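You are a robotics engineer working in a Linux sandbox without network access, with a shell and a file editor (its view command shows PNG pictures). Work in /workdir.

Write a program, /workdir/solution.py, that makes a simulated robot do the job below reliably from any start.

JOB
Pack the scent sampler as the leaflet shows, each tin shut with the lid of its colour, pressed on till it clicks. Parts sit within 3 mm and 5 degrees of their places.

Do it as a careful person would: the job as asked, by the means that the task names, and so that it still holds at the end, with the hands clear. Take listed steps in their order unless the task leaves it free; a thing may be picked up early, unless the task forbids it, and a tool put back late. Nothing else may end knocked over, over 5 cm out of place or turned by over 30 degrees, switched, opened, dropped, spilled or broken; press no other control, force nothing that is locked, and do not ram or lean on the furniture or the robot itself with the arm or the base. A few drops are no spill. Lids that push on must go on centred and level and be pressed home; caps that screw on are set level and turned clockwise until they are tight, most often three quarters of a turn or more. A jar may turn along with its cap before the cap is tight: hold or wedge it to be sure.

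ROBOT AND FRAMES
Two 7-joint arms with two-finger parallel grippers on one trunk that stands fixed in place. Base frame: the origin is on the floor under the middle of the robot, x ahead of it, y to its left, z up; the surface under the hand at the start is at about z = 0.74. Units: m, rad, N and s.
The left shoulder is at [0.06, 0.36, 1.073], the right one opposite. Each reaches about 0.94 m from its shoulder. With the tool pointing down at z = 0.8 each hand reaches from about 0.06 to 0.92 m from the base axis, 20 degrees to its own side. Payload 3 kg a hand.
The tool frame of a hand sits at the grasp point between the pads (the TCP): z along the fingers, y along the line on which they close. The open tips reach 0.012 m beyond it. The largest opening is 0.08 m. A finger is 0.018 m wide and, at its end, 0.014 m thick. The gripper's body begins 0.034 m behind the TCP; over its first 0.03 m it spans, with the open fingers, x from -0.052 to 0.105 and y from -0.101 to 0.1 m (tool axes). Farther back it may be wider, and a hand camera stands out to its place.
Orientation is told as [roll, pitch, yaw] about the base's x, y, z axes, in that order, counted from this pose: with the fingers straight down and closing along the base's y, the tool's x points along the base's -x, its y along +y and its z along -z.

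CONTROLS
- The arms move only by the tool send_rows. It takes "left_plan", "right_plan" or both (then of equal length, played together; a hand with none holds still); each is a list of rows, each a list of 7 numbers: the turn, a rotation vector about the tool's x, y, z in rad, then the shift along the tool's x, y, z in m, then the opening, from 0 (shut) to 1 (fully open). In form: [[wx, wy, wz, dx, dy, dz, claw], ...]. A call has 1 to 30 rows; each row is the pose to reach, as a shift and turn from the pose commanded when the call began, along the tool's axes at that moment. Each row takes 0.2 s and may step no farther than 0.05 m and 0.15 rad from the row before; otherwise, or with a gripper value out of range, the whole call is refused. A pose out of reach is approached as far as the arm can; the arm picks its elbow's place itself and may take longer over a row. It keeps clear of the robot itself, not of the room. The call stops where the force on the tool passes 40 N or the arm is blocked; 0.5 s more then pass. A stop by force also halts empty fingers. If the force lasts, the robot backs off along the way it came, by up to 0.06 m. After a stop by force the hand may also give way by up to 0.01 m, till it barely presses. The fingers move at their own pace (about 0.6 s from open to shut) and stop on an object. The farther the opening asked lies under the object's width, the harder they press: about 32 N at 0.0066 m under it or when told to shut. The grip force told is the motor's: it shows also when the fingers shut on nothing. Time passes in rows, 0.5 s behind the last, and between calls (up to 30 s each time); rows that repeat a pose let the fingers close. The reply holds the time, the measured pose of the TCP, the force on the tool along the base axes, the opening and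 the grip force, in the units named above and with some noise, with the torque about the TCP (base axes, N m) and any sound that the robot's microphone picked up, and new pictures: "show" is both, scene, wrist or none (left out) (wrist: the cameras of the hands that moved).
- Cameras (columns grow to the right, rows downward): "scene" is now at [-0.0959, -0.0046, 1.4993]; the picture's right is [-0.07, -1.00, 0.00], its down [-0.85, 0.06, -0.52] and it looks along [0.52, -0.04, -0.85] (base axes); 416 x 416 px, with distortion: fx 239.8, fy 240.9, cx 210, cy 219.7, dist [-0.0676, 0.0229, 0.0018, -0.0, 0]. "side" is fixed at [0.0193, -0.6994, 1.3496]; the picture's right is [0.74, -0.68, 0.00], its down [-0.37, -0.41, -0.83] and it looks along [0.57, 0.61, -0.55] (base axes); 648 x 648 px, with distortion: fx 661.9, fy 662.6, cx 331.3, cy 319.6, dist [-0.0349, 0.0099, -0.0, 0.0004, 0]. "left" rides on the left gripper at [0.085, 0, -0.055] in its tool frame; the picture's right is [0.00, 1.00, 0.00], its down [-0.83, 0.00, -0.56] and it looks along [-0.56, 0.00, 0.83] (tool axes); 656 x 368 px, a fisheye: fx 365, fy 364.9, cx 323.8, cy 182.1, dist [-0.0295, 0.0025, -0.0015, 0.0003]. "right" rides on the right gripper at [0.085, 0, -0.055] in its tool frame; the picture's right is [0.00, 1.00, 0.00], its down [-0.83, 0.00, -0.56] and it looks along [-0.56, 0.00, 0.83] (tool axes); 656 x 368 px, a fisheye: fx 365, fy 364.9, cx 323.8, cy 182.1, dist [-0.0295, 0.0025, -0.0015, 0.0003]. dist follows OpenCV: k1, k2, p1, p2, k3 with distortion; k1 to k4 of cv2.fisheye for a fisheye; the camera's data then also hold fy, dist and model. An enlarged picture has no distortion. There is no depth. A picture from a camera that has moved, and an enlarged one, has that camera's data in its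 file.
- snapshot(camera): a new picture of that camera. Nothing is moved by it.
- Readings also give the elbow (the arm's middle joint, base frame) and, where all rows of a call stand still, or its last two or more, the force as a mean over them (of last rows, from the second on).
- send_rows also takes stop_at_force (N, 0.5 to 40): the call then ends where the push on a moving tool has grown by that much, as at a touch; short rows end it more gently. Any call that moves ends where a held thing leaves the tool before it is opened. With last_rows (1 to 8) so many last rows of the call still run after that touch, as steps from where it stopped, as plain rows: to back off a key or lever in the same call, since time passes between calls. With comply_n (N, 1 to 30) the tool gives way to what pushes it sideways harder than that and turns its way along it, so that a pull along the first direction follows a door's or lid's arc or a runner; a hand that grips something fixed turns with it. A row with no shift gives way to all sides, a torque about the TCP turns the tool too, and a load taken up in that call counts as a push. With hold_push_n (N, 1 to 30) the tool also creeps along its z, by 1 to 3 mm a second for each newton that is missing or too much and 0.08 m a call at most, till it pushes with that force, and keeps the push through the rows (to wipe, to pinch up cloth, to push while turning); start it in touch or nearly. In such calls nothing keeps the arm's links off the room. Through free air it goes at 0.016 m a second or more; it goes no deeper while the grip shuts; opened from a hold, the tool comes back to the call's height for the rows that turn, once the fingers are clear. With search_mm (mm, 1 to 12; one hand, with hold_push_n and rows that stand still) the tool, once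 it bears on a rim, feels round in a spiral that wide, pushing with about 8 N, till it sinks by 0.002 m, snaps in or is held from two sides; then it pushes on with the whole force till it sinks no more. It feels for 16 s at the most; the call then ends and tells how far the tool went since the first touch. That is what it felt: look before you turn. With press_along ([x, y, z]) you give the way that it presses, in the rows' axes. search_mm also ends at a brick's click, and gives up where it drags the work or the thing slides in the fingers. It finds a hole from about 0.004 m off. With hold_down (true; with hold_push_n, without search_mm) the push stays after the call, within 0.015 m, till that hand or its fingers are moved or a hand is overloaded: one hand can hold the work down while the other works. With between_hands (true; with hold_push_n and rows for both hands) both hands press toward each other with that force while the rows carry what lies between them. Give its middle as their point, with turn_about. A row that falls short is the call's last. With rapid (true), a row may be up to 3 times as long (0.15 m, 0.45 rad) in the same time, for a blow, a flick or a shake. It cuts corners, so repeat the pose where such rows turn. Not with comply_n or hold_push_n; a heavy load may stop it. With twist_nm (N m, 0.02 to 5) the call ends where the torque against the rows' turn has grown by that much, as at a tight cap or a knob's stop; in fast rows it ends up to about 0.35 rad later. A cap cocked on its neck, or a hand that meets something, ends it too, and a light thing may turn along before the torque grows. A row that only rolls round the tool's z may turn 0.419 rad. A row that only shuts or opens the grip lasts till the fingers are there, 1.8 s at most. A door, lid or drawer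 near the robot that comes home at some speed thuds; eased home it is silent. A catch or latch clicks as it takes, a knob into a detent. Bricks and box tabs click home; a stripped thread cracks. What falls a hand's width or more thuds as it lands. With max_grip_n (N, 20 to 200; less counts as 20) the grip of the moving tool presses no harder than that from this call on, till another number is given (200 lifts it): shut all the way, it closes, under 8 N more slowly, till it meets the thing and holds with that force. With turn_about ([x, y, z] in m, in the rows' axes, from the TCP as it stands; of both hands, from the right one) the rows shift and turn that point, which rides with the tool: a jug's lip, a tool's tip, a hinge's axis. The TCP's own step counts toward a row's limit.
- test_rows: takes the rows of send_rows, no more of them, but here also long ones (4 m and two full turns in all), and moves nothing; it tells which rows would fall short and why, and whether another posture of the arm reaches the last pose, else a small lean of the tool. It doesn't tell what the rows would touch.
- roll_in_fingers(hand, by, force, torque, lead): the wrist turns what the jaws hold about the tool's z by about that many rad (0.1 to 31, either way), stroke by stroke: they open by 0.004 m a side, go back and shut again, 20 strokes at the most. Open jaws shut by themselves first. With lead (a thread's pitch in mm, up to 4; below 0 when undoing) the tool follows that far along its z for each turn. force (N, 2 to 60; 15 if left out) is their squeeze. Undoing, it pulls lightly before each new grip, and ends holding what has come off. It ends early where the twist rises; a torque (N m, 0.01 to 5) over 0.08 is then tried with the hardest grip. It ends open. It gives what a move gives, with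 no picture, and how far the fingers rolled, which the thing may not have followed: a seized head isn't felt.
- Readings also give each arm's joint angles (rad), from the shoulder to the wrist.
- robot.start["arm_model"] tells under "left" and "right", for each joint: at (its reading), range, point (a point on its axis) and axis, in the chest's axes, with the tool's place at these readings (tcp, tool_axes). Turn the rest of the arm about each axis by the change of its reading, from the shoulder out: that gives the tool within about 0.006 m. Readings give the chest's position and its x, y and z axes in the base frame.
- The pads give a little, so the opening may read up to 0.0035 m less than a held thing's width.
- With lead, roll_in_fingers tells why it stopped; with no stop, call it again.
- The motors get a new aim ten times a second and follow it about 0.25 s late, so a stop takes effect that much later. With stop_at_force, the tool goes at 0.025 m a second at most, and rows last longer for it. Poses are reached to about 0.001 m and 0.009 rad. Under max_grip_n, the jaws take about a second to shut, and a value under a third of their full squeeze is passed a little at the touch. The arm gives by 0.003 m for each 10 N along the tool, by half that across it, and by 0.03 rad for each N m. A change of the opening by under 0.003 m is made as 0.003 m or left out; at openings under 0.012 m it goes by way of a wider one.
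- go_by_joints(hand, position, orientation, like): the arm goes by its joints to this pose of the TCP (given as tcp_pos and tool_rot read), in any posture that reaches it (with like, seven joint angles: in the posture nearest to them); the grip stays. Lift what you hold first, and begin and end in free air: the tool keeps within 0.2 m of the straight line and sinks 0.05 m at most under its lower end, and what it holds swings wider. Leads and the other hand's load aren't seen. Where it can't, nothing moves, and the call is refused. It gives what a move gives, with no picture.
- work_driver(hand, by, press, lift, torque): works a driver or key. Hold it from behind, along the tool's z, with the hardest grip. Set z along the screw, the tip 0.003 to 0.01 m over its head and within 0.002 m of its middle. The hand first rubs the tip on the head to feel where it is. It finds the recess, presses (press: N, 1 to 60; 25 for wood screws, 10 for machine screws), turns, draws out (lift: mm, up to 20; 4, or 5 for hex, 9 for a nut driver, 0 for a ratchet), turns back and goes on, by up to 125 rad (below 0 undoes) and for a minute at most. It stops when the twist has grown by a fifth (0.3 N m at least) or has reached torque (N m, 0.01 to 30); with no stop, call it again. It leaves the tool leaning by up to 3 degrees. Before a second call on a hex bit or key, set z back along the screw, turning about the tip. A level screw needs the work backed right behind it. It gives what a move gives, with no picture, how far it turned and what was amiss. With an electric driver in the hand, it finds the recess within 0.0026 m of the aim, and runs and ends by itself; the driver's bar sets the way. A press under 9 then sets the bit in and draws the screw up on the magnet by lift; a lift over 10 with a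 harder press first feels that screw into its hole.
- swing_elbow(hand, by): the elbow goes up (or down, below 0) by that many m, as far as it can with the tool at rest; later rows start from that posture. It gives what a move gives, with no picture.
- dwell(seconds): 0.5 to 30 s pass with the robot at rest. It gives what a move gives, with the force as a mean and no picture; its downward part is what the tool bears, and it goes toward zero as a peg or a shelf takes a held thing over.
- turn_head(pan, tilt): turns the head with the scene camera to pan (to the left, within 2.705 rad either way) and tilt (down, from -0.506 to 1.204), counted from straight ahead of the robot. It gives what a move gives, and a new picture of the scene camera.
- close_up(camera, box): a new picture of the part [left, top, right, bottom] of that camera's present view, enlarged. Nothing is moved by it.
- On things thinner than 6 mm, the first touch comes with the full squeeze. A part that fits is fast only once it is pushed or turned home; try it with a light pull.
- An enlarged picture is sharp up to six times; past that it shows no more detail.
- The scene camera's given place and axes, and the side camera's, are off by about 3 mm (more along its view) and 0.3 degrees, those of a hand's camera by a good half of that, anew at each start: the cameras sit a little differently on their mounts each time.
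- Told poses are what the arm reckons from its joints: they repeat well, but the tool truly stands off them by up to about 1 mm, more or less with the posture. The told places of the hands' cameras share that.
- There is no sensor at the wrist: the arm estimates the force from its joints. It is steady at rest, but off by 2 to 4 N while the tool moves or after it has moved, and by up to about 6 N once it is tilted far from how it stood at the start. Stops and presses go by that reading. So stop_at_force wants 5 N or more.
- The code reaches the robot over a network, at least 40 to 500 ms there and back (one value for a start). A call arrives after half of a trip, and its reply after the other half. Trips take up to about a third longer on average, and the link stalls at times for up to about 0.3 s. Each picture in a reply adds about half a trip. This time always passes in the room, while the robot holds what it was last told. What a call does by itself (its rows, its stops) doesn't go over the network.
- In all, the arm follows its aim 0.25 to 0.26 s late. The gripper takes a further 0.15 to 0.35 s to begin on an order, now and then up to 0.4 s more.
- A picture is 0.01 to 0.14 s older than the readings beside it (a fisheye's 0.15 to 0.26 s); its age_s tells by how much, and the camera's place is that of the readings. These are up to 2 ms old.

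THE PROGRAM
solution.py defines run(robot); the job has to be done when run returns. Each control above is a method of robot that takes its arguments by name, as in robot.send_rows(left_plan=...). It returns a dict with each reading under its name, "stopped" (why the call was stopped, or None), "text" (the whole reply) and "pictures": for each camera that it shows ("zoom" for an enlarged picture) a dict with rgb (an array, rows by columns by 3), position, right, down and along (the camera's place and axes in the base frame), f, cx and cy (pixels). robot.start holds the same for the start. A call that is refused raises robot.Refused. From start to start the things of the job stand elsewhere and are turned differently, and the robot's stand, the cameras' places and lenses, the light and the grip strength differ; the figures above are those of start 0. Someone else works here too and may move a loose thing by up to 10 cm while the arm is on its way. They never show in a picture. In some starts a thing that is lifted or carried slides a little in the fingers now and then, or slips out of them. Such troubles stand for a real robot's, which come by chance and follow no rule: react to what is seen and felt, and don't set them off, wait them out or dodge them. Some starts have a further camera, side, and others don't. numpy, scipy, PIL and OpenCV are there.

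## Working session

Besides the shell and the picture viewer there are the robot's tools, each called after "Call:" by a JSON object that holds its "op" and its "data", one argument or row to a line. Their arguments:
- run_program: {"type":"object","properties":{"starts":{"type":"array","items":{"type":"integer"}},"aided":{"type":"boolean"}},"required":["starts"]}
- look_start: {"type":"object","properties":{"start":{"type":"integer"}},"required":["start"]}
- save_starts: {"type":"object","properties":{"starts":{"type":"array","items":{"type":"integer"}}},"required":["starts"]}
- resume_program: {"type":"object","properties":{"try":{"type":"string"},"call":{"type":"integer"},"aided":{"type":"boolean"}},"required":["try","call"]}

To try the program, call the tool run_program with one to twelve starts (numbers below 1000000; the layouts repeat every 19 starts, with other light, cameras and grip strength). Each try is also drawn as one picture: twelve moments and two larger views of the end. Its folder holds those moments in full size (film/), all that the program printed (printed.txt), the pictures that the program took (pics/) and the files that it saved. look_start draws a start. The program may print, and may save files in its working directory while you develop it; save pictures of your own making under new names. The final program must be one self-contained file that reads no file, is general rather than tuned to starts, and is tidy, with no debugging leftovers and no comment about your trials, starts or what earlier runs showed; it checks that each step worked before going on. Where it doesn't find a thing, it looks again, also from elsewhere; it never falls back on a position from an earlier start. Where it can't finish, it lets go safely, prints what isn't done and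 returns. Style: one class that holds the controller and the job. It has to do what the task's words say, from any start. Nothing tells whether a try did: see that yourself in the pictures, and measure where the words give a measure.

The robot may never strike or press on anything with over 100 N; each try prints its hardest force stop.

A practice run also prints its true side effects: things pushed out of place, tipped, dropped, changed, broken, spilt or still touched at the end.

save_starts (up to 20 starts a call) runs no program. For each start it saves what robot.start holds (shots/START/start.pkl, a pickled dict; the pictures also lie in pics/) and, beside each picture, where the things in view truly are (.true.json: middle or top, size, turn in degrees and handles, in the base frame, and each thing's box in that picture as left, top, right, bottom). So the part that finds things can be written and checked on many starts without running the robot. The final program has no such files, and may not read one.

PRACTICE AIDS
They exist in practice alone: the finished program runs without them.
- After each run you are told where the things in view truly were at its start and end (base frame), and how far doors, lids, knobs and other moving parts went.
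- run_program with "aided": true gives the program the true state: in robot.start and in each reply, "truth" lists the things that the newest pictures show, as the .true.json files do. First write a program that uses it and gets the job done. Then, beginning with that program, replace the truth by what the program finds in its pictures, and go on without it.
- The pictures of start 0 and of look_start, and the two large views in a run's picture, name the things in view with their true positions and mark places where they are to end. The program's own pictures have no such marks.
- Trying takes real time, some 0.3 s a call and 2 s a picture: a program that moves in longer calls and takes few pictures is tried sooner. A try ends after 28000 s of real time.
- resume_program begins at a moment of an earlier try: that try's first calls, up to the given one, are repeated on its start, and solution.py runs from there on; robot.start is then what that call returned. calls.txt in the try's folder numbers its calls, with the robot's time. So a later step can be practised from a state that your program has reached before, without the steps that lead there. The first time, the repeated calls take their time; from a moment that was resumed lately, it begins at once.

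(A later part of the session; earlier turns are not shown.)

```bash
cd /workdir && cat src/p2_see.py
```

```text
    # ------------------------------------------------------------------ pictures

    @staticmethod
    def project(picture, points):
        """Pixel coordinates of points in the base frame."""
        local = (points - picture.position.astype(points.dtype)) @ picture.axes.astype(points.dtype)
        x, y, z = local[..., 0], local[..., 1], local[..., 2]
        if picture.dist is None:
            scale = 1 / np.maximum(z, 1e-4)
        else:
            radius = np.hypot(x, y) + 1e-9
            angle = np.arctan2(radius, z)
            square, k = np.minimum(angle * angle, 2.0), picture.dist
            scale = angle / radius * (
                1 + square * (k[0] + square * (k[1] + square * (k[2] + square * k[3]))))
        return np.stack([picture.cx + picture.f * x * scale, picture.cy + picture.fy * y * scale], -1)

    @staticmethod
    def tone(light):
        """Light on a scale on which an edge has the same step in the shade as in the sun."""
        return np.log(light ** (1 / GAMMA) + 20)

    def develop(self, raw, screens=()):
        """A reply's picture made ready for use. `screens` are (pose, solids) that hide things."""
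        rgb = raw["rgb"].astype(np.float32)
        fisheye = raw.get("model") == "fisheye"
        picture = Record(
            position=np.array(raw["position"], float), f=float(raw["f"]),
            axes=self.unit([raw["right"], raw["down"], raw["along"]]).T,
            fy=float(raw.get("fy", raw["f"])), cx=float(raw["cx"]), cy=float(raw["cy"]),
            dist=[float(k) for k in raw["dist"]] if fisheye else None, rgb=rgb,
            size=np.array(rgb.shape[1::-1]), screens=list(screens), fields={},
            light=cv2.GaussianBlur(rgb ** GAMMA, (0, 0), 0.8 if fisheye else 1.0))
        picture.tone = self.tone(picture.light)
        slope = np.hypot(cv2.Sobel(picture.tone, -1, 1, 0), cv2.Sobel(picture.tone, -1, 0, 1)) / 8
        picture.grain = max(0.008, 2.0 * float(np.median(np.linalg.norm(slope, axis=2))))
        hsv = cv2.cvtColor(cv2.GaussianBlur(rgb, (0, 0), 1.0) / 255, cv2.COLOR_RGB2HSV)
        hue, saturation, value = hsv[..., 0], hsv[..., 1], hsv[..., 2]
        picture.paints = np.stack([np.max([
            np.clip(1 + (spread - np.abs(self.wrap(hue - middle, 360))) / 4, 0, 1)
            * np.clip(1 + np.minimum(saturation - least, most - saturation) / 0.08, 0, 1)
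            * np.clip(value / dimmest * 4 - 3, 0, 1)
            for middle, spread, least, most, dimmest in looks], 0) for looks in PAINTS.values()])
        return picture

    @staticmethod
    def edge_field(picture, slack):
        """For 8 directions, how well each pixel lies on such an edge, give or take `slack` px."""
        if 0 not in picture.fields:
            across = cv2.Sobel(picture.tone, -1, 1, 0) / 8
            down = cv2.Sobel(picture.tone, -1, 0, 1) / 8
            total, layers = (across ** 2 + down ** 2).sum(2), []
            for angle in np.arange(8) * np.pi / 8:
                power = ((down * np.float32(np.cos(angle)) - across * np.float32(np.sin(angle)))
                         ** 2).sum(2)
                crest = cv2.dilate(power, np.ones((5, 5), np.uint8))
                layers.append(power / (power + (1.5 * picture.grain) ** 2)
                              * (power / (total + 1e-9)) ** 3 * np.sqrt(power / (crest + 1e-9)))
            picture.fields[0] = np.stack(layers).astype(np.float32)
        if slack not in picture.fields:
            layers = []
            for layer in picture.fields[0]:
                for step in range(slack):
                    kernel = cv2.getStructuringElement((cv2.MORPH_CROSS, cv2.MORPH_RECT)[step % 2],
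                                                       (3, 3))
                    layer = np.maximum(layer, cv2.dilate(layer, kernel) - 0.8 / (slack + 1))
                layers.append(layer)
            picture.fields[slack] = np.stack(layers)
        return picture.fields[slack]

    def hidden(self, eye, points, screens):
        """Which points cannot be seen from `eye` for the (pose, solids) in the way."""
        result = np.zeros(len(points), bool)
        for pose, solids in screens:
            inverse = np.linalg.inv(pose)
            origin = self.apply(inverse, eye[None])[0]
            rays = self.apply(inverse, points) - origin
            lengths = (rays ** 2).sum(1)
            for solid in solids:
                nearest = np.clip(rays @ (solid.centre - origin) / lengths, 0, 1)
                gaps = np.linalg.norm(origin + rays * nearest[:, None] - solid.centre, axis=1)
                near = np.flatnonzero((gaps < solid.radius) & ~result)
                if len(near):
                    outside = solid.planes[:, :3] @ origin + solid.planes[:, 3] + 0.4 * MM
                    rate = rays[near] @ solid.planes[:, :3].T
                    crossing = -outside / np.where(np.abs(rate) < 1e-9, 1e-9, rate)
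                    enter = np.where(rate <= -1e-9, crossing, 0).max(1)
                    leave = np.where(rate > -1e-9, crossing, 1).min(1)
                    result[near] = np.maximum(enter, 0) < np.minimum(leave, 1)
        return result

    def showing(self, shape, poses, picture):
        """Which edge samples and paint samples face the camera, for each of the poses."""
        eyes = np.einsum("nji,nj->ni", poses[:, :3, :3], picture.position - poses[:, :3, 3])
        eyes = eyes.astype(np.float32)
        first = eyes @ shape.faces.T > (shape.faces * shape.points).sum(1)
        second = eyes @ shape.others.T > (shape.others * shape.points).sum(1)
        spots = eyes @ shape.spot_faces.T - (shape.spot_faces * shape.spots).sum(1)
        return ((first != second) | (shape.always & first),
                spots > 0.25 * np.linalg.norm(eyes, axis=1, keepdims=True))

    def pixels(self, picture, points):
        """Nearest columns and rows of points, and whether they lie in the picture."""
        spots = np.rint(self.project(picture, points)).astype(np.int32)
        inside = ((spots >= 2) & (spots < picture.size - 2)).all(-1)
        spots[~inside] = 0
        return spots[..., 0], spots[..., 1], inside

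    def paint_match(self, shape, poses, picture):
        """How well the thing's paints show at each of the poses, from 0 to 1."""
        columns, rows, inside = self.pixels(picture, self.apply(poses.astype(np.float32),
                                                                shape.spots))
        shown = self.showing(shape, poses, picture)[1] & inside
        values = picture.paints[shape.paints, rows, columns] * shown
        shares = [(values[:, group].sum(1) + 0.3) / (shown[:, group].sum(1) + 0.6)
                  for group in (shape.paints == paint for paint in set(shape.paints))]
        return np.sqrt(np.min(shares, 0) * values.sum(1) / (shown.sum(1) + 0.5))

    def edge_match(self, shape, poses, picture, slack, thinning=1):
        """For each of the poses, the shares of the thing's edges that show and that are in view."""
        shown = self.showing(shape, poses, picture)[0][:, ::thinning]
        which, sample = np.nonzero(shown)
        single = poses.astype(np.float32)
        points = self.apply(single, shape.points[::thinning])[which, sample]
        tangents = (shape.tangents[::thinning] @ np.swapaxes(single[:, :3, :3], 1, 2))[which, sample]
        way = self.project(picture, points + tangents * np.float32(MM)) - self.project(picture, points)
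        direction = np.rint(np.arctan2(way[:, 1], way[:, 0]) * 8 / np.pi).astype(int) % 8
        columns, rows, inside = self.pixels(picture, points)
        values = self.edge_field(picture, slack)[direction, rows, columns] * inside
        return np.array([np.bincount(which, part, len(poses)) for part in (values, inside)]) / (
            shown.sum(1) + 2)

    def search(self, shape, poses, pictures, freedom, keep=4):
        """Climbs from the likeliest of many poses to a few that fit the pictures best.

        `freedom` is how far (three shifts, three turns) the poses lie from their neighbours.
        """
        def rate(batch, scale):
            total, views = 0, 0.5
            for picture in pictures:
                reach = np.linalg.norm(batch[:, :3, 3].mean(0) - picture.position)
                slack = min((1, 2, 4, 7), key=lambda s: abs(s - scale * 4 * MM * picture.f / reach))
                edges, in_view = self.edge_match(shape, batch, picture, slack,
                                                 max(1, len(shape.points) // 150) | 1)
                total += edges * (0.3 + self.paint_match(shape, batch, picture))
                views += in_view
            return total / views

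        def best(batch, scale, count, apart):
            scores = np.concatenate([rate(batch[k:k + 1500], scale)
                                     for k in range(0, len(batch), 1500)])
            marks = self.apply(batch, shape.centre + shape.radius * np.array(
                [[0, 0, 0], [0, 0, 1], [1, 0, 0]][:3 if shape.period > 4 else 2]))
            if shape.period:
                along = batch[:, :3, 0]
                marks = np.concatenate([marks, shape.radius * along[:, :, None] * along[:, None] / 2], 1)
            chosen = []
            while len(chosen) < count and scores.max() > 0:
                chosen.append(int(np.argmax(scores)))
                scores[np.abs(marks - marks[chosen[-1]]).max((1, 2)) < apart] = 0
            return batch[chosen]

        if len(poses) > 3000:
            paint = np.array([np.concatenate([self.paint_match(shape, poses[k:k + 5000], picture)
                                              for k in range(0, len(poses), 5000)])
                              for picture in pictures])
            paint = paint.max(0) + paint.mean(0)
            poses = poses[np.argsort(-paint)[:max(3000, min(len(poses) // 8, 12000))]]
        if not len(poses):
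            return poses
        for scale, count, apart in ((1.0, 8 * keep, 0.006), (0.7, 4 * keep, 0.008),
                                    (0.5, 2 * keep, 0.01), (0.3, keep, 0.012)):
            poses = best(poses, scale, count, apart)
            if not len(poses):
                return poses
            steps = self.random.normal(size=(len(poses), 16 * np.count_nonzero(freedom), 6))
            steps *= np.asarray(freedom) * scale * 0.7
            steps[:, 0] = 0
            poses = self.nudged(poses[:, None], steps[..., :3], steps[..., 3:], shape.centre)
            poses = poses.reshape(-1, 4, 4)
        return best(poses, 0.25, keep, 0.012)

    def visible_edges(self, shape, pose, picture, screens):
        """Indices of the edge samples that the picture should show."""
        chosen = np.flatnonzero(self.showing(shape, pose[None], picture)[0][0])
        points = self.apply(pose, shape.points[chosen].astype(float))
        end_on = (self.unit(points - picture.position) * (shape.tangents[chosen] @ pose[:3, :3].T)).sum(1)
        useful = self.pixels(picture, points)[2] & (np.abs(end_on) < 0.96)
        chosen, points = chosen[useful], points[useful]
        screens = [(pose, shape.opaque)] + picture.screens + list(screens)
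        return chosen[~self.hidden(picture.position, points, screens)]

    @staticmethod
    def crests(profiles):
        """Marks the local maxima in each row."""
        inner = profiles[:, 1:-1]
        return np.pad((inner >= profiles[:, :-2]) & (inner > profiles[:, 2:]), ((0, 0), (1, 1)))

    def edge_offsets(self, shape, pose, picture, chosen, window):
        """Looks across each chosen edge sample for the edge, within about `window` metres.

        Edges are picked by contrast and placed by the light, which blur does not shift.
        Returns the rates of the samples' crosswise motion with the pose, their offsets
        (both in metres at the sample) and how clearly each edge was seen.
        """
        points = self.apply(pose, shape.points[chosen].astype(float))
        spots = self.project(picture, points)
        rates = np.stack([self.project(picture, points + 1e-4 * axis) - spots
                          for axis in np.eye(3)], -1) / 1e-4
        along = np.einsum("nij,nj->ni", rates, shape.tangents[chosen] @ pose[:3, :3].T)
        scale = picture.f / np.linalg.norm(points - picture.position, axis=1)
        along = self.unit(along)
        across = along[:, ::-1] * [-1, 1]
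        spread = np.maximum(window * scale, 0.9)[:, None]
        steps = np.arange(-np.ceil(2.5 * spread.max()) - 1, np.ceil(2.5 * spread.max()) + 1.1, 0.5)
        lanes = np.linspace(-1, 1, 5) * np.clip(1.2 * MM * scale, 1.5, 8)[:, None]
        grid = (spots[:, None, None] + across[:, None, None] * steps[:, None]
                + (along[:, None] * lanes[..., None])[:, :, None]).astype(np.float32)
        grid = grid.reshape(-1, len(steps), 2)
        light = cv2.remap(picture.light, grid[..., 0], grid[..., 1], cv2.INTER_LINEAR,
                          borderMode=cv2.BORDER_REPLICATE).reshape(len(points), 5, -1, 3).mean(1)
        slope, contrast = (np.linalg.norm(values[:, 3:] - values[:, :-3], axis=2) / 1.5
                           for values in (light, self.tone(light)))
        steps, rows = steps[:-3] + 0.75, np.arange(len(points))
        strength = contrast ** 2 / (contrast ** 2 + picture.grain ** 2)
        merit = self.crests(contrast) * strength * contrast ** 0.5 * np.exp(-0.5 * (steps / spread) ** 2)
        peak = merit.argmax(1)
        clarity = strength[rows, peak] * (merit.max(1) > 0)
        exact = self.crests(slope) * slope * (np.abs(steps - steps[peak, None]) < 1.6)
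        values = np.where(exact.any(1, keepdims=True), slope, contrast)
        peak = np.clip(np.where(exact.any(1), exact.argmax(1), peak), 1, len(steps) - 2)
        before, top, after = values[rows, peak - 1], values[rows, peak], values[rows, peak + 1]
        offset = steps[peak] + np.clip(0.25 * (after - before) / (2 * top - before - after + 1e-9),
                                       -0.25, 0.25)
        clarity *= np.exp(-0.5 * (offset / spread[:, 0] / 1.3) ** 2)
        pull = np.einsum("ni,nij->nj", across, rates) / scale[:, None]
        lever = points - self.apply(pose, shape.centre[None])
        return np.hstack([pull, np.cross(lever, pull)]), offset / scale, clarity

    def fit(self, shape, pose, pictures, doubt, screens=(), window=2 * MM, axes=np.eye(3)):
        """Fits a pose to the edges in the pictures.

        `doubt` is how far the given pose may be off, in three shifts and three turns along
        `axes`. The result holds the pose, the share of the edges and of the paints that
        were seen where they belong, and how many edge samples were in view.
        """
        weights = np.kron(np.eye(2), axes.T) / np.asarray(doubt, float)[:, None]
        prior, moved, clarity = weights.T @ weights, np.zeros(6), np.zeros(0)
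        for turn, size in enumerate(np.r_[np.geomspace(window, 0.45 * MM, 6), 0.45 * MM]):
            if turn % 2 == 0:
                views = [(p, self.visible_edges(shape, pose, p, screens)) for p in pictures]
                views = [view for view in views if len(view[1])]
            if not views:
                return Record(pose=pose, edges=0.0, paint=0.0, count=0, score=0.0)
            rates, offsets, clarity = map(np.concatenate, zip(
                *[self.edge_offsets(shape, pose, p, chosen, size) for p, chosen in views]))
            step = np.zeros(6)
            for _ in range(3):
                miss = (offsets - rates @ step) / max(0.7 * size, 0.3 * MM)
                trust = clarity / (1 + miss ** 2) / (0.35 * MM) ** 2 * min(1, 40 / len(miss))
                step = np.linalg.solve((rates.T * trust) @ rates + prior,
                                       (rates.T * trust) @ offsets - prior @ moved)
            moved += step
            pose = self.nudged(pose, step[:3], step[3:], shape.centre)
        paint = np.average([self.paint_seen(shape, pose, picture, screens) for picture, _ in views],
                           weights=[len(chosen) for _, chosen in views])
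        edges = clarity.sum() / (len(clarity) + 3)
        return Record(pose=pose, edges=edges, paint=paint, count=len(clarity),
                      score=edges * min(1.0, 0.15 + 1.4 * paint))

    def paint_seen(self, shape, pose, picture, screens):
        """The share of the thing's unhidden paint samples that show their paint."""
        points = self.apply(pose, shape.spots.astype(float))
        columns, rows, shown = self.pixels(picture, points)
        shown &= self.showing(shape, pose[None], picture)[1][0]
        shown &= ~self.hidden(picture.position, points,
                              [(pose, shape.opaque), *picture.screens, *screens])
        values = picture.paints[shape.paints, rows, columns]
        shares = [(values[group].sum() + 0.4) / (group.sum() + 0.6)
                  for group in (shown & (shape.paints == paint) for paint in set(shape.paints))]
        return float(np.sqrt(min(shares) * (values[shown].sum() + 0.4) / (shown.sum() + 0.6)))
```

```bash
cd /workdir && cat src/p3_move.py src/p4_find.py
```

```text
    # ------------------------------------------------------------------ arms

    def call(self, control, **arguments):
        """Runs a control and keeps its readings."""
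        reply = getattr(self.robot, control)(**arguments)
        self.readings = {**self.readings, **reply}
        self.clicks += any(line.startswith("heard") and ("snap" in line or "click" in line)
                           for line in reply["text"].splitlines())
        return reply

    def tool(self, hand):
        """The measured pose of a hand's TCP."""
        turn = Rotation.from_euler("xyz", self.readings[hand + "_tool_rot"]).as_rotvec()
        return self.frame(self.readings[hand + "_tcp_pos"], turn) @ TOOL_DOWN

    def gap(self, hand):
        return self.readings[hand + "_finger_gap"]

    def joints(self, hand):
        return np.array(self.readings[hand + "_joint angles"], float)

    def kinematics(self, hand, joints):
        """Tool poses and Jacobians for rows of joint angles."""
        model, chest = self.robot.start["arm_model"][hand], self.robot.start["chest position"]
        chain, lines = self.frame(np.tile(chest, (len(joints), 1))), []
        for k, (point, axis) in enumerate(zip(np.array(model["point"]), self.unit(model["axis"]))):
            lines.append((self.apply(chain, point[None])[:, 0], chain[:, :3, :3] @ axis))
            turn = (joints[:, k] - model["at"][k])[:, None] * axis
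            chain = chain @ self.frame(point, turn) @ self.frame(-point)
        turn = Rotation.from_matrix(np.transpose(model["tool_axes"])).as_rotvec()
        tool = chain @ self.frame(model["tcp"], turn)
        return tool, np.stack([np.hstack([np.cross(axis, tool[:, :3, 3] - point), axis])
                               for point, axis in lines], -1)

    def solve(self, hand, poses):
        """Joint angles for tool poses, and whether each is reached with room to spare."""
        low, high = (np.array(self.robot.start["arm_model"][hand]["range"]) + [0.15, -0.15]).T
        low[3] = LEAST_ELBOW_BEND
        joints = np.tile(USUAL_POSTURE, (len(poses), 1))
        ease = np.array([1.0, 1.0, 0.3, 1.0, 0.6, 1.0, 3.0])
        for _ in range(30):
            tool, rates = self.kinematics(hand, joints)
            miss = np.hstack([poses[:, :3, 3] - tool[:, :3, 3], 0.3 * Rotation.from_matrix(
                poses[:, :3, :3] @ np.swapaxes(tool[:, :3, :3], 1, 2)).as_rotvec()])
            rates[:, 3:] *= 0.3
            eased = np.swapaxes(rates * ease, 1, 2)
            step = (eased @ np.linalg.solve(rates @ eased + 2e-4 * np.eye(6), miss[..., None]))[..., 0]
            joints = joints + step / np.maximum(1, 2 * np.abs(step).max(1, keepdims=True))
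            joints[:, :6] = np.clip(joints[:, :6], low[:6], high[:6])
        middle = (low[6] + high[6]) / 2
        joints[:, 6] = middle + self.wrap(joints[:, 6] - middle)
        return joints, ((np.abs(miss).max(1) < MM) & (joints[:, 6] > low[6])
                        & (joints[:, 6] < high[6]))

    def between(self, first, second, share):
        """The pose(s) that lie this share of the way from the first to the second."""
        share = np.asarray(share, float)[..., None]
        return self.nudged(first, share * (second[:3, 3] - first[:3, 3]),
                           share * self.turn_between(first, second), np.zeros(3))

    def move(self, hand, *poses, gap=None, pace=0.03, rests=0, **options):
        """Moves a hand through the poses, `pace` metres a row. Returns why it stopped, if it did."""
        if gap is not None:
            self.claws[hand] = float(np.clip(gap / WIDEST_GAP, 0, 1))
        rows, last = [], self.aims[hand]
        for pose in poses:
            length = max(np.linalg.norm(pose[:3, 3] - last[:3, 3]) / pace,
                         np.linalg.norm(self.turn_between(last, pose)) / 0.12)
            steps = np.ones(int(np.ceil(length)) + 1)
            steps[[0, -1]] = 0.5
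            rows += list(self.between(last, pose, np.cumsum(steps) / steps.sum()))
            last = pose
        rows += [last] * (rests if rows else max(1, rests))
        for first in range(0, len(rows), 16):
            chunk = np.array(rows[first:first + 16])
            steps = np.linalg.inv(self.aims[hand]) @ chunk
            plan = np.column_stack([Rotation.from_matrix(steps[:, :3, :3]).as_rotvec(),
                                    steps[:, :3, 3], np.full(len(chunk), self.claws[hand])])
            stopped = self.call("send_rows", **{hand + "_plan": plan.tolist()}, **options)["stopped"]
            self.note_aim(hand, chunk[-1], bool(stopped) or "hold_push_n" in options)
            if stopped:
                return stopped
            if (np.linalg.norm((chunk[-1] - self.aims[hand])[:3, 3]) > 0.015 and "hold_push_n" not in options
                    or np.linalg.norm(self.turn_between(chunk[-1], self.aims[hand])) > 0.1):
                raise Trouble(f"the {hand} arm fell short")
        return None

    def note_aim(self, hand, aim, cut_short):
        """Keeps the pose last commanded, which is steadier than the measured one, in step."""
        tool = self.tool(hand)
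        shift, turn = aim[:3, 3] - tool[:3, 3], self.turn_between(tool, aim)
        if np.linalg.norm(shift) > 3 * MM or cut_short:
            shift = np.where(np.abs(shift) < MM, shift, 0)
        if np.linalg.norm(turn) > 0.03:
            turn = np.zeros(3)
        self.aims[hand] = self.nudged(tool, shift, turn, np.zeros(3))

    def winding(self, hand, pose):
        """Poses on a straight line to `pose` that roll the wrist the way round that it can go."""
        start, now = self.aims[hand], self.joints(hand)
        joints = self.solve(hand, pose[None])[0][0]
        if abs(joints[6] - now[6]) < 1.2:
            return [pose]
        poses = []
        for share in (1 / 3, 2 / 3):
            midway = self.between(start, pose, share)
            along = self.unit(start[:3, 2] * (1 - share) + pose[:3, 2] * share)
            hint = self.kinematics(hand, (now + (joints - now) * share)[None])[0][0, :3, 0]
            across = self.unit(np.cross(along, hint))
            midway[:3, :3] = np.column_stack([np.cross(across, along), across, along])
            poses.append(midway)
        return poses + [pose]

    # ------------------------------------------------------------------ cameras

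    def viewing(self, eye, target, heading=0.0):
        """The tool pose that puts its camera at `eye`, facing `target`, fingers toward `heading`."""
        along = self.unit(np.subtract(target, eye))
        right = self.unit(np.cross([np.cos(heading), np.sin(heading), 0], along))
        camera = self.frame(eye)
        camera[:3, :3] = np.column_stack([right, np.cross(along, right), along])
        return camera @ np.linalg.inv(self.mount)

    def taken_by(self, camera, raw):
        """A picture with its camera's place corrected, and with the hands as they stand."""
        picture = self.develop(raw, self.screens_of_hands(camera))
        if camera in HANDS:
            tool = self.tool(camera)
            self.displace(picture, tool @ self.camera_errors[camera] @ np.linalg.inv(tool))
        return picture

    def displace(self, picture, change):
        picture.position = self.apply(change, picture.position[None])[0]
        picture.axes = change[:3, :3] @ picture.axes

    def screens_of_hands(self, camera):
        screens = [(self.tool(hand), self.hand.body) for hand in HANDS if hand != camera]
        for hand in HANDS:
            screens += self.hand_screens(self.tool(hand), self.gap(hand))
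        return screens

    def glance(self, hand):
        """The whole view of a hand's camera."""
        return self.taken_by(hand, self.call("snapshot", camera=hand)["pictures"][hand])

    def zoom(self, camera, points, least=45):
        """An enlarged view of the points, as far as a camera sees them."""
        lens = self.lenses[camera]
        if camera in HANDS:
            place = self.tool(camera) @ self.mount
            lens.position, lens.axes = place[:3, 3], place[:3, :3]
        spots = np.clip(self.project(lens, np.asarray(points, float)), 0, lens.size)
        half = int(np.clip(np.ptp(spots, axis=0).max() / 2 + lens.f / 30, least, lens.size[1] // 2))
        middle = np.clip((spots.min(0) + spots.max(0)) / 2, half, lens.size - half).astype(int)
        box = [*(middle - half).tolist(), *(middle + half).tolist()]
        reply = self.call("close_up", camera=camera, box=box)
        return self.taken_by(camera, reply["pictures"]["zoom"])

    # ------------------------------------------------------------------ finding things

    def resting_ways(self, name, way):
        """Orientations in which a thing may rest: "upright", "leaning" on an edge or "fallen"."""
        shape = self.shapes[name]
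        step = min(0.3, 0.011 / shape.radius)
        turns = self.frame(turn=np.arange(0, shape.period or step, step)[:, None] * UP)
        if way == "upright":
            return turns
        headings = self.frame(turn=np.arange(0, 2 * np.pi, step)[:, None] * UP)
        if way == "leaning":
            lean = self.frame(turn=(min(0.45, 0.016 / shape.radius), 0, 0))
            if shape.period:
                headings = headings[::len(headings) // 4]
            return (headings[:, None] @ lean @ np.linalg.inv(headings)[:, None] @ turns).reshape(-1, 4, 4)
        return np.concatenate([headings @ self.frame(turn=(shape.lying, 0, 0)),
                               turns @ self.frame(turn=(np.pi, 0, 0))])

    def guesses(self, name, pictures, middle, span, way):
        """Poses on a grid round `middle`, as far as the thing's main paint shows nearby."""
        shape = self.shapes[name]
        spots = shape.spots[shape.paints == shape.paints[0]]
        anchor = spots.mean(0).astype(float)
        reach = np.linalg.norm(spots - anchor, axis=1).min() + 5 * MM
        ways = self.resting_ways(name, way)
        ways[:, 2, 3] = (BOARD_TOP if way == "fallen" else shape.floor) - self.apply(ways, shape.corners)[..., 2].min(1)
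        anchors = self.apply(ways, anchor[None])[:, 0]
        step = shape.grid * (1.5 if way != "upright" else 1)
        grid = np.stack(np.meshgrid(*[np.arange(-side, side + step, step) + centre for centre, side
                                      in zip(middle, np.broadcast_to(span, 2))],
                                    [anchors[:, 2].mean()]), -1).reshape(-1, 3)
        grid = grid[self.clearance(self.frame(grid), np.zeros((1, 3)), self.may_overlap(name),
                                   -np.inf) > 4 * MM]
        likely = np.zeros(len(grid), bool)
        for picture in pictures:
            bare = (picture.paints[shape.paints[0]] < 0.6).astype(np.uint8)
            bare = cv2.morphologyEx(bare, cv2.MORPH_CLOSE, np.ones((2, 2), np.uint8))
            columns, rows, inside = self.pixels(picture, grid)
            likely |= inside & (cv2.distanceTransform(bare, cv2.DIST_L2, 3)[rows, columns] / picture.f
                                * np.linalg.norm(grid - picture.position, axis=1) < reach)
        places, which = np.divmod(np.arange(likely.sum() * len(ways)), len(ways))
        some = self.random.permutation(len(places))[:250000]
        poses = ways[which[some]]
        poses[:, :2, 3] = grid[likely][places[some], :2] - anchors[which[some], :2]
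        return poses

    def sightings(self, name, pictures, middle, span, way):
        """Fits of a thing within `span` of `middle`, each rated picture by picture."""
        shape, level = self.shapes[name], way == "upright"
        poses = self.guesses(name, pictures, middle, span, way)
        swing = min(0.15, 0.006 / shape.radius)
        spin = swing if shape.period or not level else 0
        freedom = [shape.grid * 0.7] * 2 + ([0, 0, 0] if level else [0.004, swing, swing]) + [spin]
        doubt = [0.01, 0.01] + ([1.5 * MM, 0.006, 0.006] if level else [0.01, 0.2, 0.2])
        screens = self.screens(name)
        for pose in self.search(shape, poses, pictures, freedom, 8 if shape.slides else 4):
            if shape.slides:
                pose = self.slid(shape, self.fit(shape, pose, pictures, doubt + [0.2], screens).pose, pictures)
            sighting = self.fit(shape, pose, pictures, doubt + [0.2], screens)
            apart = [self.fit(shape, sighting.pose, [picture], [MM] * 3 + [0.003] * 3, screens, MM)
                     for picture in pictures]
            sighting.score = np.average([fit.score for fit in apart],
                                        weights=[fit.count + 1e-6 for fit in apart])
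            yield sighting

    def slid(self, shape, pose, pictures):
        """A slat's pose moved along its length to where its ends and notches show best."""
        poses = pose @ self.frame(np.arange(-50, 51)[:, None] * [MM, 0, 0])
        return poses[np.argmax(sum(self.edge_match(shape, poses, picture, 1)[0] for picture in pictures))]

    def screens(self, *but):
        """The known things that may hide others."""
        return [(pose, self.shapes[name].opaque) for name, pose in self.poses.items()
                if name not in but]
```

```bash
cd /workdir && cat src/p5_plan.py
```

```text
    # ------------------------------------------------------------------ planning

    def clearance(self, poses, points, but=(), floor=BOARD_TOP):
        """For each pose, how far its points stay from the floor and the known things."""
        cloud = self.apply(poses.astype(np.float32), points.astype(np.float32))
        least = np.minimum(cloud[..., 2].min(1) - floor, 0.04)
        cloud = cloud.reshape(-1, 3)
        for name, pose in self.poses.items():
            shape = self.shapes[name]
            corners = self.apply(pose, shape.corners)
            near = np.flatnonzero(((cloud > corners.min(0) - 0.04)
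                                   & (cloud < corners.max(0) + 0.04)).all(1))
            if name not in but and len(near):
                local = self.apply(np.linalg.inv(pose), cloud[near])
                depths = [(local @ s.planes[:, :3].T + s.planes[:, 3]).max(1) for s in shape.solids]
                np.minimum.at(least, near // len(points), np.min(depths, 0))
        return least

    def awkwardness(self, hand, tools):
        """The cost of tool poses for lean and wrist roll; infinite where they are out of reach."""
        joints, reached = self.solve(hand, tools)
        lean = np.pi - self.tilt(tools)
        cost = 2 * lean + 0.1 * joints[:, 6] ** 2 + 0.5 * np.maximum(0, 1.2 - joints[:, 3])
        return np.where(reached, cost, np.inf)

    def options(self, hand, name, pose, tip=0.0):
        """The tool poses of all holds and spins on a thing at `pose`, their cost and room.

        With `tip`, the thing is tipped that far about the line on which the fingers close.
        """
        shape = self.shapes[name]
        tipped = self.frame(turn=(0, tip, 0))
        tipped[2, 3] = -self.apply(tipped, shape.corners)[:, 2].min()
        spun = pose @ self.frame(turn=shape.spins[:, None] * UP) @ tipped
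        tools = np.array([spun @ hold.grasp for hold in shape.holds])
        cost, room = np.full(tools.shape[:2], np.inf), np.zeros(tools.shape[:2])
        fair = (tools[..., 2, 2] < -0.5) & (np.abs(tools[..., 2, 1]) < 0.45)
        if fair.any():
            cost[fair] = self.awkwardness(hand, tools[fair])
        floor = min(BOARD_TOP, self.apply(pose, shape.corners)[:, 2].min() + MM)
        carried = self.riders(name)
        for k, hold in enumerate(shape.holds):
            fair = np.isfinite(cost[k])
            if fair.any():
                fingers = self.hand_points(hold.width + LEAST_SPARE)
                room[k, fair] = np.minimum(
                    self.clearance(tools[k, fair], fingers, carried, floor),
                    self.clearance(tools[k, fair], self.hand.body_skin, carried, floor) - 2 * MM)
                cost[k] += hold.penalty + 4 * np.abs(tools[k, :, 2, 1])
        cost += np.where(room > 1.2 * MM, np.maximum(0, 1 - room / (5 * MM)), np.inf)
        return Record(hand=hand, tools=tools, cost=cost, room=room)

    def riders(self, name):
        """A thing and what moves with it."""
        if name.endswith("lid") and name in self.packed:
            return [name, PLAN[name][0]]
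        return [name]

    def best_move(self, name, picks, drops, shifts):
        """The cheapest way to take a thing by one of `picks` and leave it by one of `drops`.

        `shifts` tells by how many spins the two may differ.
        """
        best = Record(cost=np.inf)
        for pick, drop in zip(picks, drops):
            for shift in shifts:
                ends = np.roll(drop.tools, -shift, 1)
                turn = np.arccos(np.clip((pick.tools[..., :3, 0] * ends[..., :3, 0]).sum(-1), -1, 1))
                cost = pick.cost + np.roll(drop.cost, -shift, 1) + 0.1 * turn
                cost += 0.3 * (pick.hand != self.working)
                k = np.unravel_index(np.argmin(cost), cost.shape)
                if cost[k] < best.cost:
                    best = Record(cost=cost[k], hand=pick.hand, pick=pick.tools[k], drop=ends[k],
                                  width=self.shapes[name].holds[k[0]].width, room=pick.room[k],
                                  drop_room=np.roll(drop.room, -shift, 1)[k])
        return best

    def goal(self, name):
        base, x, y, z, turn = PLAN[name]
        return self.poses[base] @ self.frame(np.array([x, y, z]) * MM, np.radians(turn) * UP)

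    def free_spots(self, name, near):
        """Level poses on the board with room for a thing, by their distance from the points `near`."""
        shape, outline = self.shapes[name], self.board_outline
        grid = np.stack(np.meshgrid(np.arange(0.3, 0.9, 0.015), np.arange(-0.7, 0.6, 0.015),
                                    [BOARD_TOP]), -1).reshape(-1, 3)
        grid = grid[(grid[:, :2] @ outline[:, :2].T + outline[:, 2]).max(1) < -shape.radius / 2]
        spots = self.frame(grid, UP * (self.yaw(self.poses[name]) if shape.period else 0))
        room = self.clearance(spots, shape.skin, [name], -np.inf)
        cost = sum(np.linalg.norm(grid - point, axis=1) for point in near) - 4 * room
        cost[room < 12 * MM] = np.inf
        while np.isfinite(cost.min()):
            k = np.argmin(cost)
            yield spots[k]
            cost[np.linalg.norm(grid - grid[k], axis=1) < 0.05] = np.inf

    def route(self, name):
        """The next move of a thing: to its place, or to a spot from where it can get there."""
        shape, here, goal = self.shapes[name], self.poses[name], self.goal(name)
        count, upright = len(shape.spins), self.tilt(here) < 0.12
        if shape.period:
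            shifts = [0, count // 2]
        else:
            shifts = [0] if name in self.labelled else range(count)
        picks = [self.options(hand, name, here) for hand in HANDS]
        drops = [self.options(hand, name, goal) for hand in HANDS]
        if not all(np.isfinite([o.cost for o in options]).any() for options in (picks, drops)):
            raise Trouble(f"no hand can get at the {name} or its place")
        direct = self.best_move(name, picks, drops, shifts)
        direct.final = True
        best = direct if upright or shape.period else Record(cost=np.inf)
        for tried, spot in enumerate(self.free_spots(name, (here[:3, 3], goal[:3, 3]))):
            if best.cost < 3.5 + tried or tried > 20:
                break
            rests = [self.options(hand, name, spot) for hand in HANDS]
            for tip in (0,) if self.tilt(here) < 0.7 else (0, -0.3, 0.3, -0.6, 0.6):
                stops = rests if not tip else [self.options(hand, name, spot, tip) for hand in HANDS]
                for k in [0] if shape.period else range(count):
                    move = self.best_move(name, picks, stops, [k])
                    onward = self.best_move(name, rests, drops, [shift - k for shift in shifts])
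                    move.cost += 2.5 + 6 * abs(tip) + min(onward.cost, np.inf if upright else 6)
                    if move.cost < best.cost:
                        best, move.final = move, False
        if not np.isfinite(best.cost):
            raise Trouble(f"there is no way to bring the {name} to its place")
        return best

    def vantage(self, point, distance, earlier=(), hands=HANDS, subject=()):
        """A hand and tool pose to look at a point from, on another side than the `earlier` eyes."""
        views = [(heading, slant) for heading in np.arange(16) * np.pi / 8 for slant in (0.3, 0.6, 0.85)]
        ways = np.array([[np.cos(h) * np.sin(s), np.sin(h) * np.sin(s), -np.cos(s)] for h, s in views])
        eyes = point - distance * ways
        tools = np.array([self.viewing(eye, point, view[0]) for eye, view in zip(eyes, views)])
        points = np.vstack([self.hand_points(WIDEST_GAP)[::5], self.hand.body_skin])
        cost = np.where(self.clearance(tools, points) > 0.025, 0.0, np.inf)
        cost += [2.0 * self.hidden(eye, point[None], self.screens(*subject))[0] for eye in eyes]
        for eye in earlier:
            cost += 6 * np.maximum(0, ways @ self.unit(point - eye) - 0.5) ** 2 / 0.25
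        costs = np.array([cost + self.awkwardness(hand, tools) + (hand != self.working)
                          for hand in hands])
        hand, view = np.unravel_index(np.argmin(costs), costs.shape)
        if np.isfinite(costs[hand, view]):
            return hands[hand], tools[view]
        if distance > 0.5:
            raise Trouble("there is nowhere to look from")
        return self.vantage(point, distance + 0.06, earlier, hands, subject)

    def crossing(self, hand, target, points, but, margin):
        """The lowest way across to above `target` on which the tool's `points` keep clear."""
        start, clear = self.aims[hand], []
        middles = self.winding(hand, target)[:-1] or [self.between(start, target, 0.5)]
        inward = self.unit((self.shoulders[hand] - middles[0][:3, 3]) * [1, 1, 0])
        lowest = min(start[2, 3], target[2, 3])
        tries = [(rise, detour) for rise in np.arange(0, 0.4, 0.012) for detour in (0, 0.06, 0.14)]
        for rise, detour in sorted(tries, key=lambda pair: pair[0] + 0.6 * pair[1]):
            way = [start, *(self.shifted(pose, inward * detour) for pose in middles), target]
            way = np.array([self.shifted(pose, UP * max(0, lowest + rise - pose[2, 3])) for pose in way])
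            steps = np.concatenate([self.between(a, b, np.linspace(0, 1, 14))
                                    for a, b in zip(way, way[1:])])
            if len(clear) < 8 and self.clearance(steps, points, but).min() > margin:
                clear.append(list(way))
                if self.solve(hand, way[1:-1])[1].all():
                    return clear[-1]
        if not clear:
            raise Trouble("the way is blocked")
        return clear[0]
```

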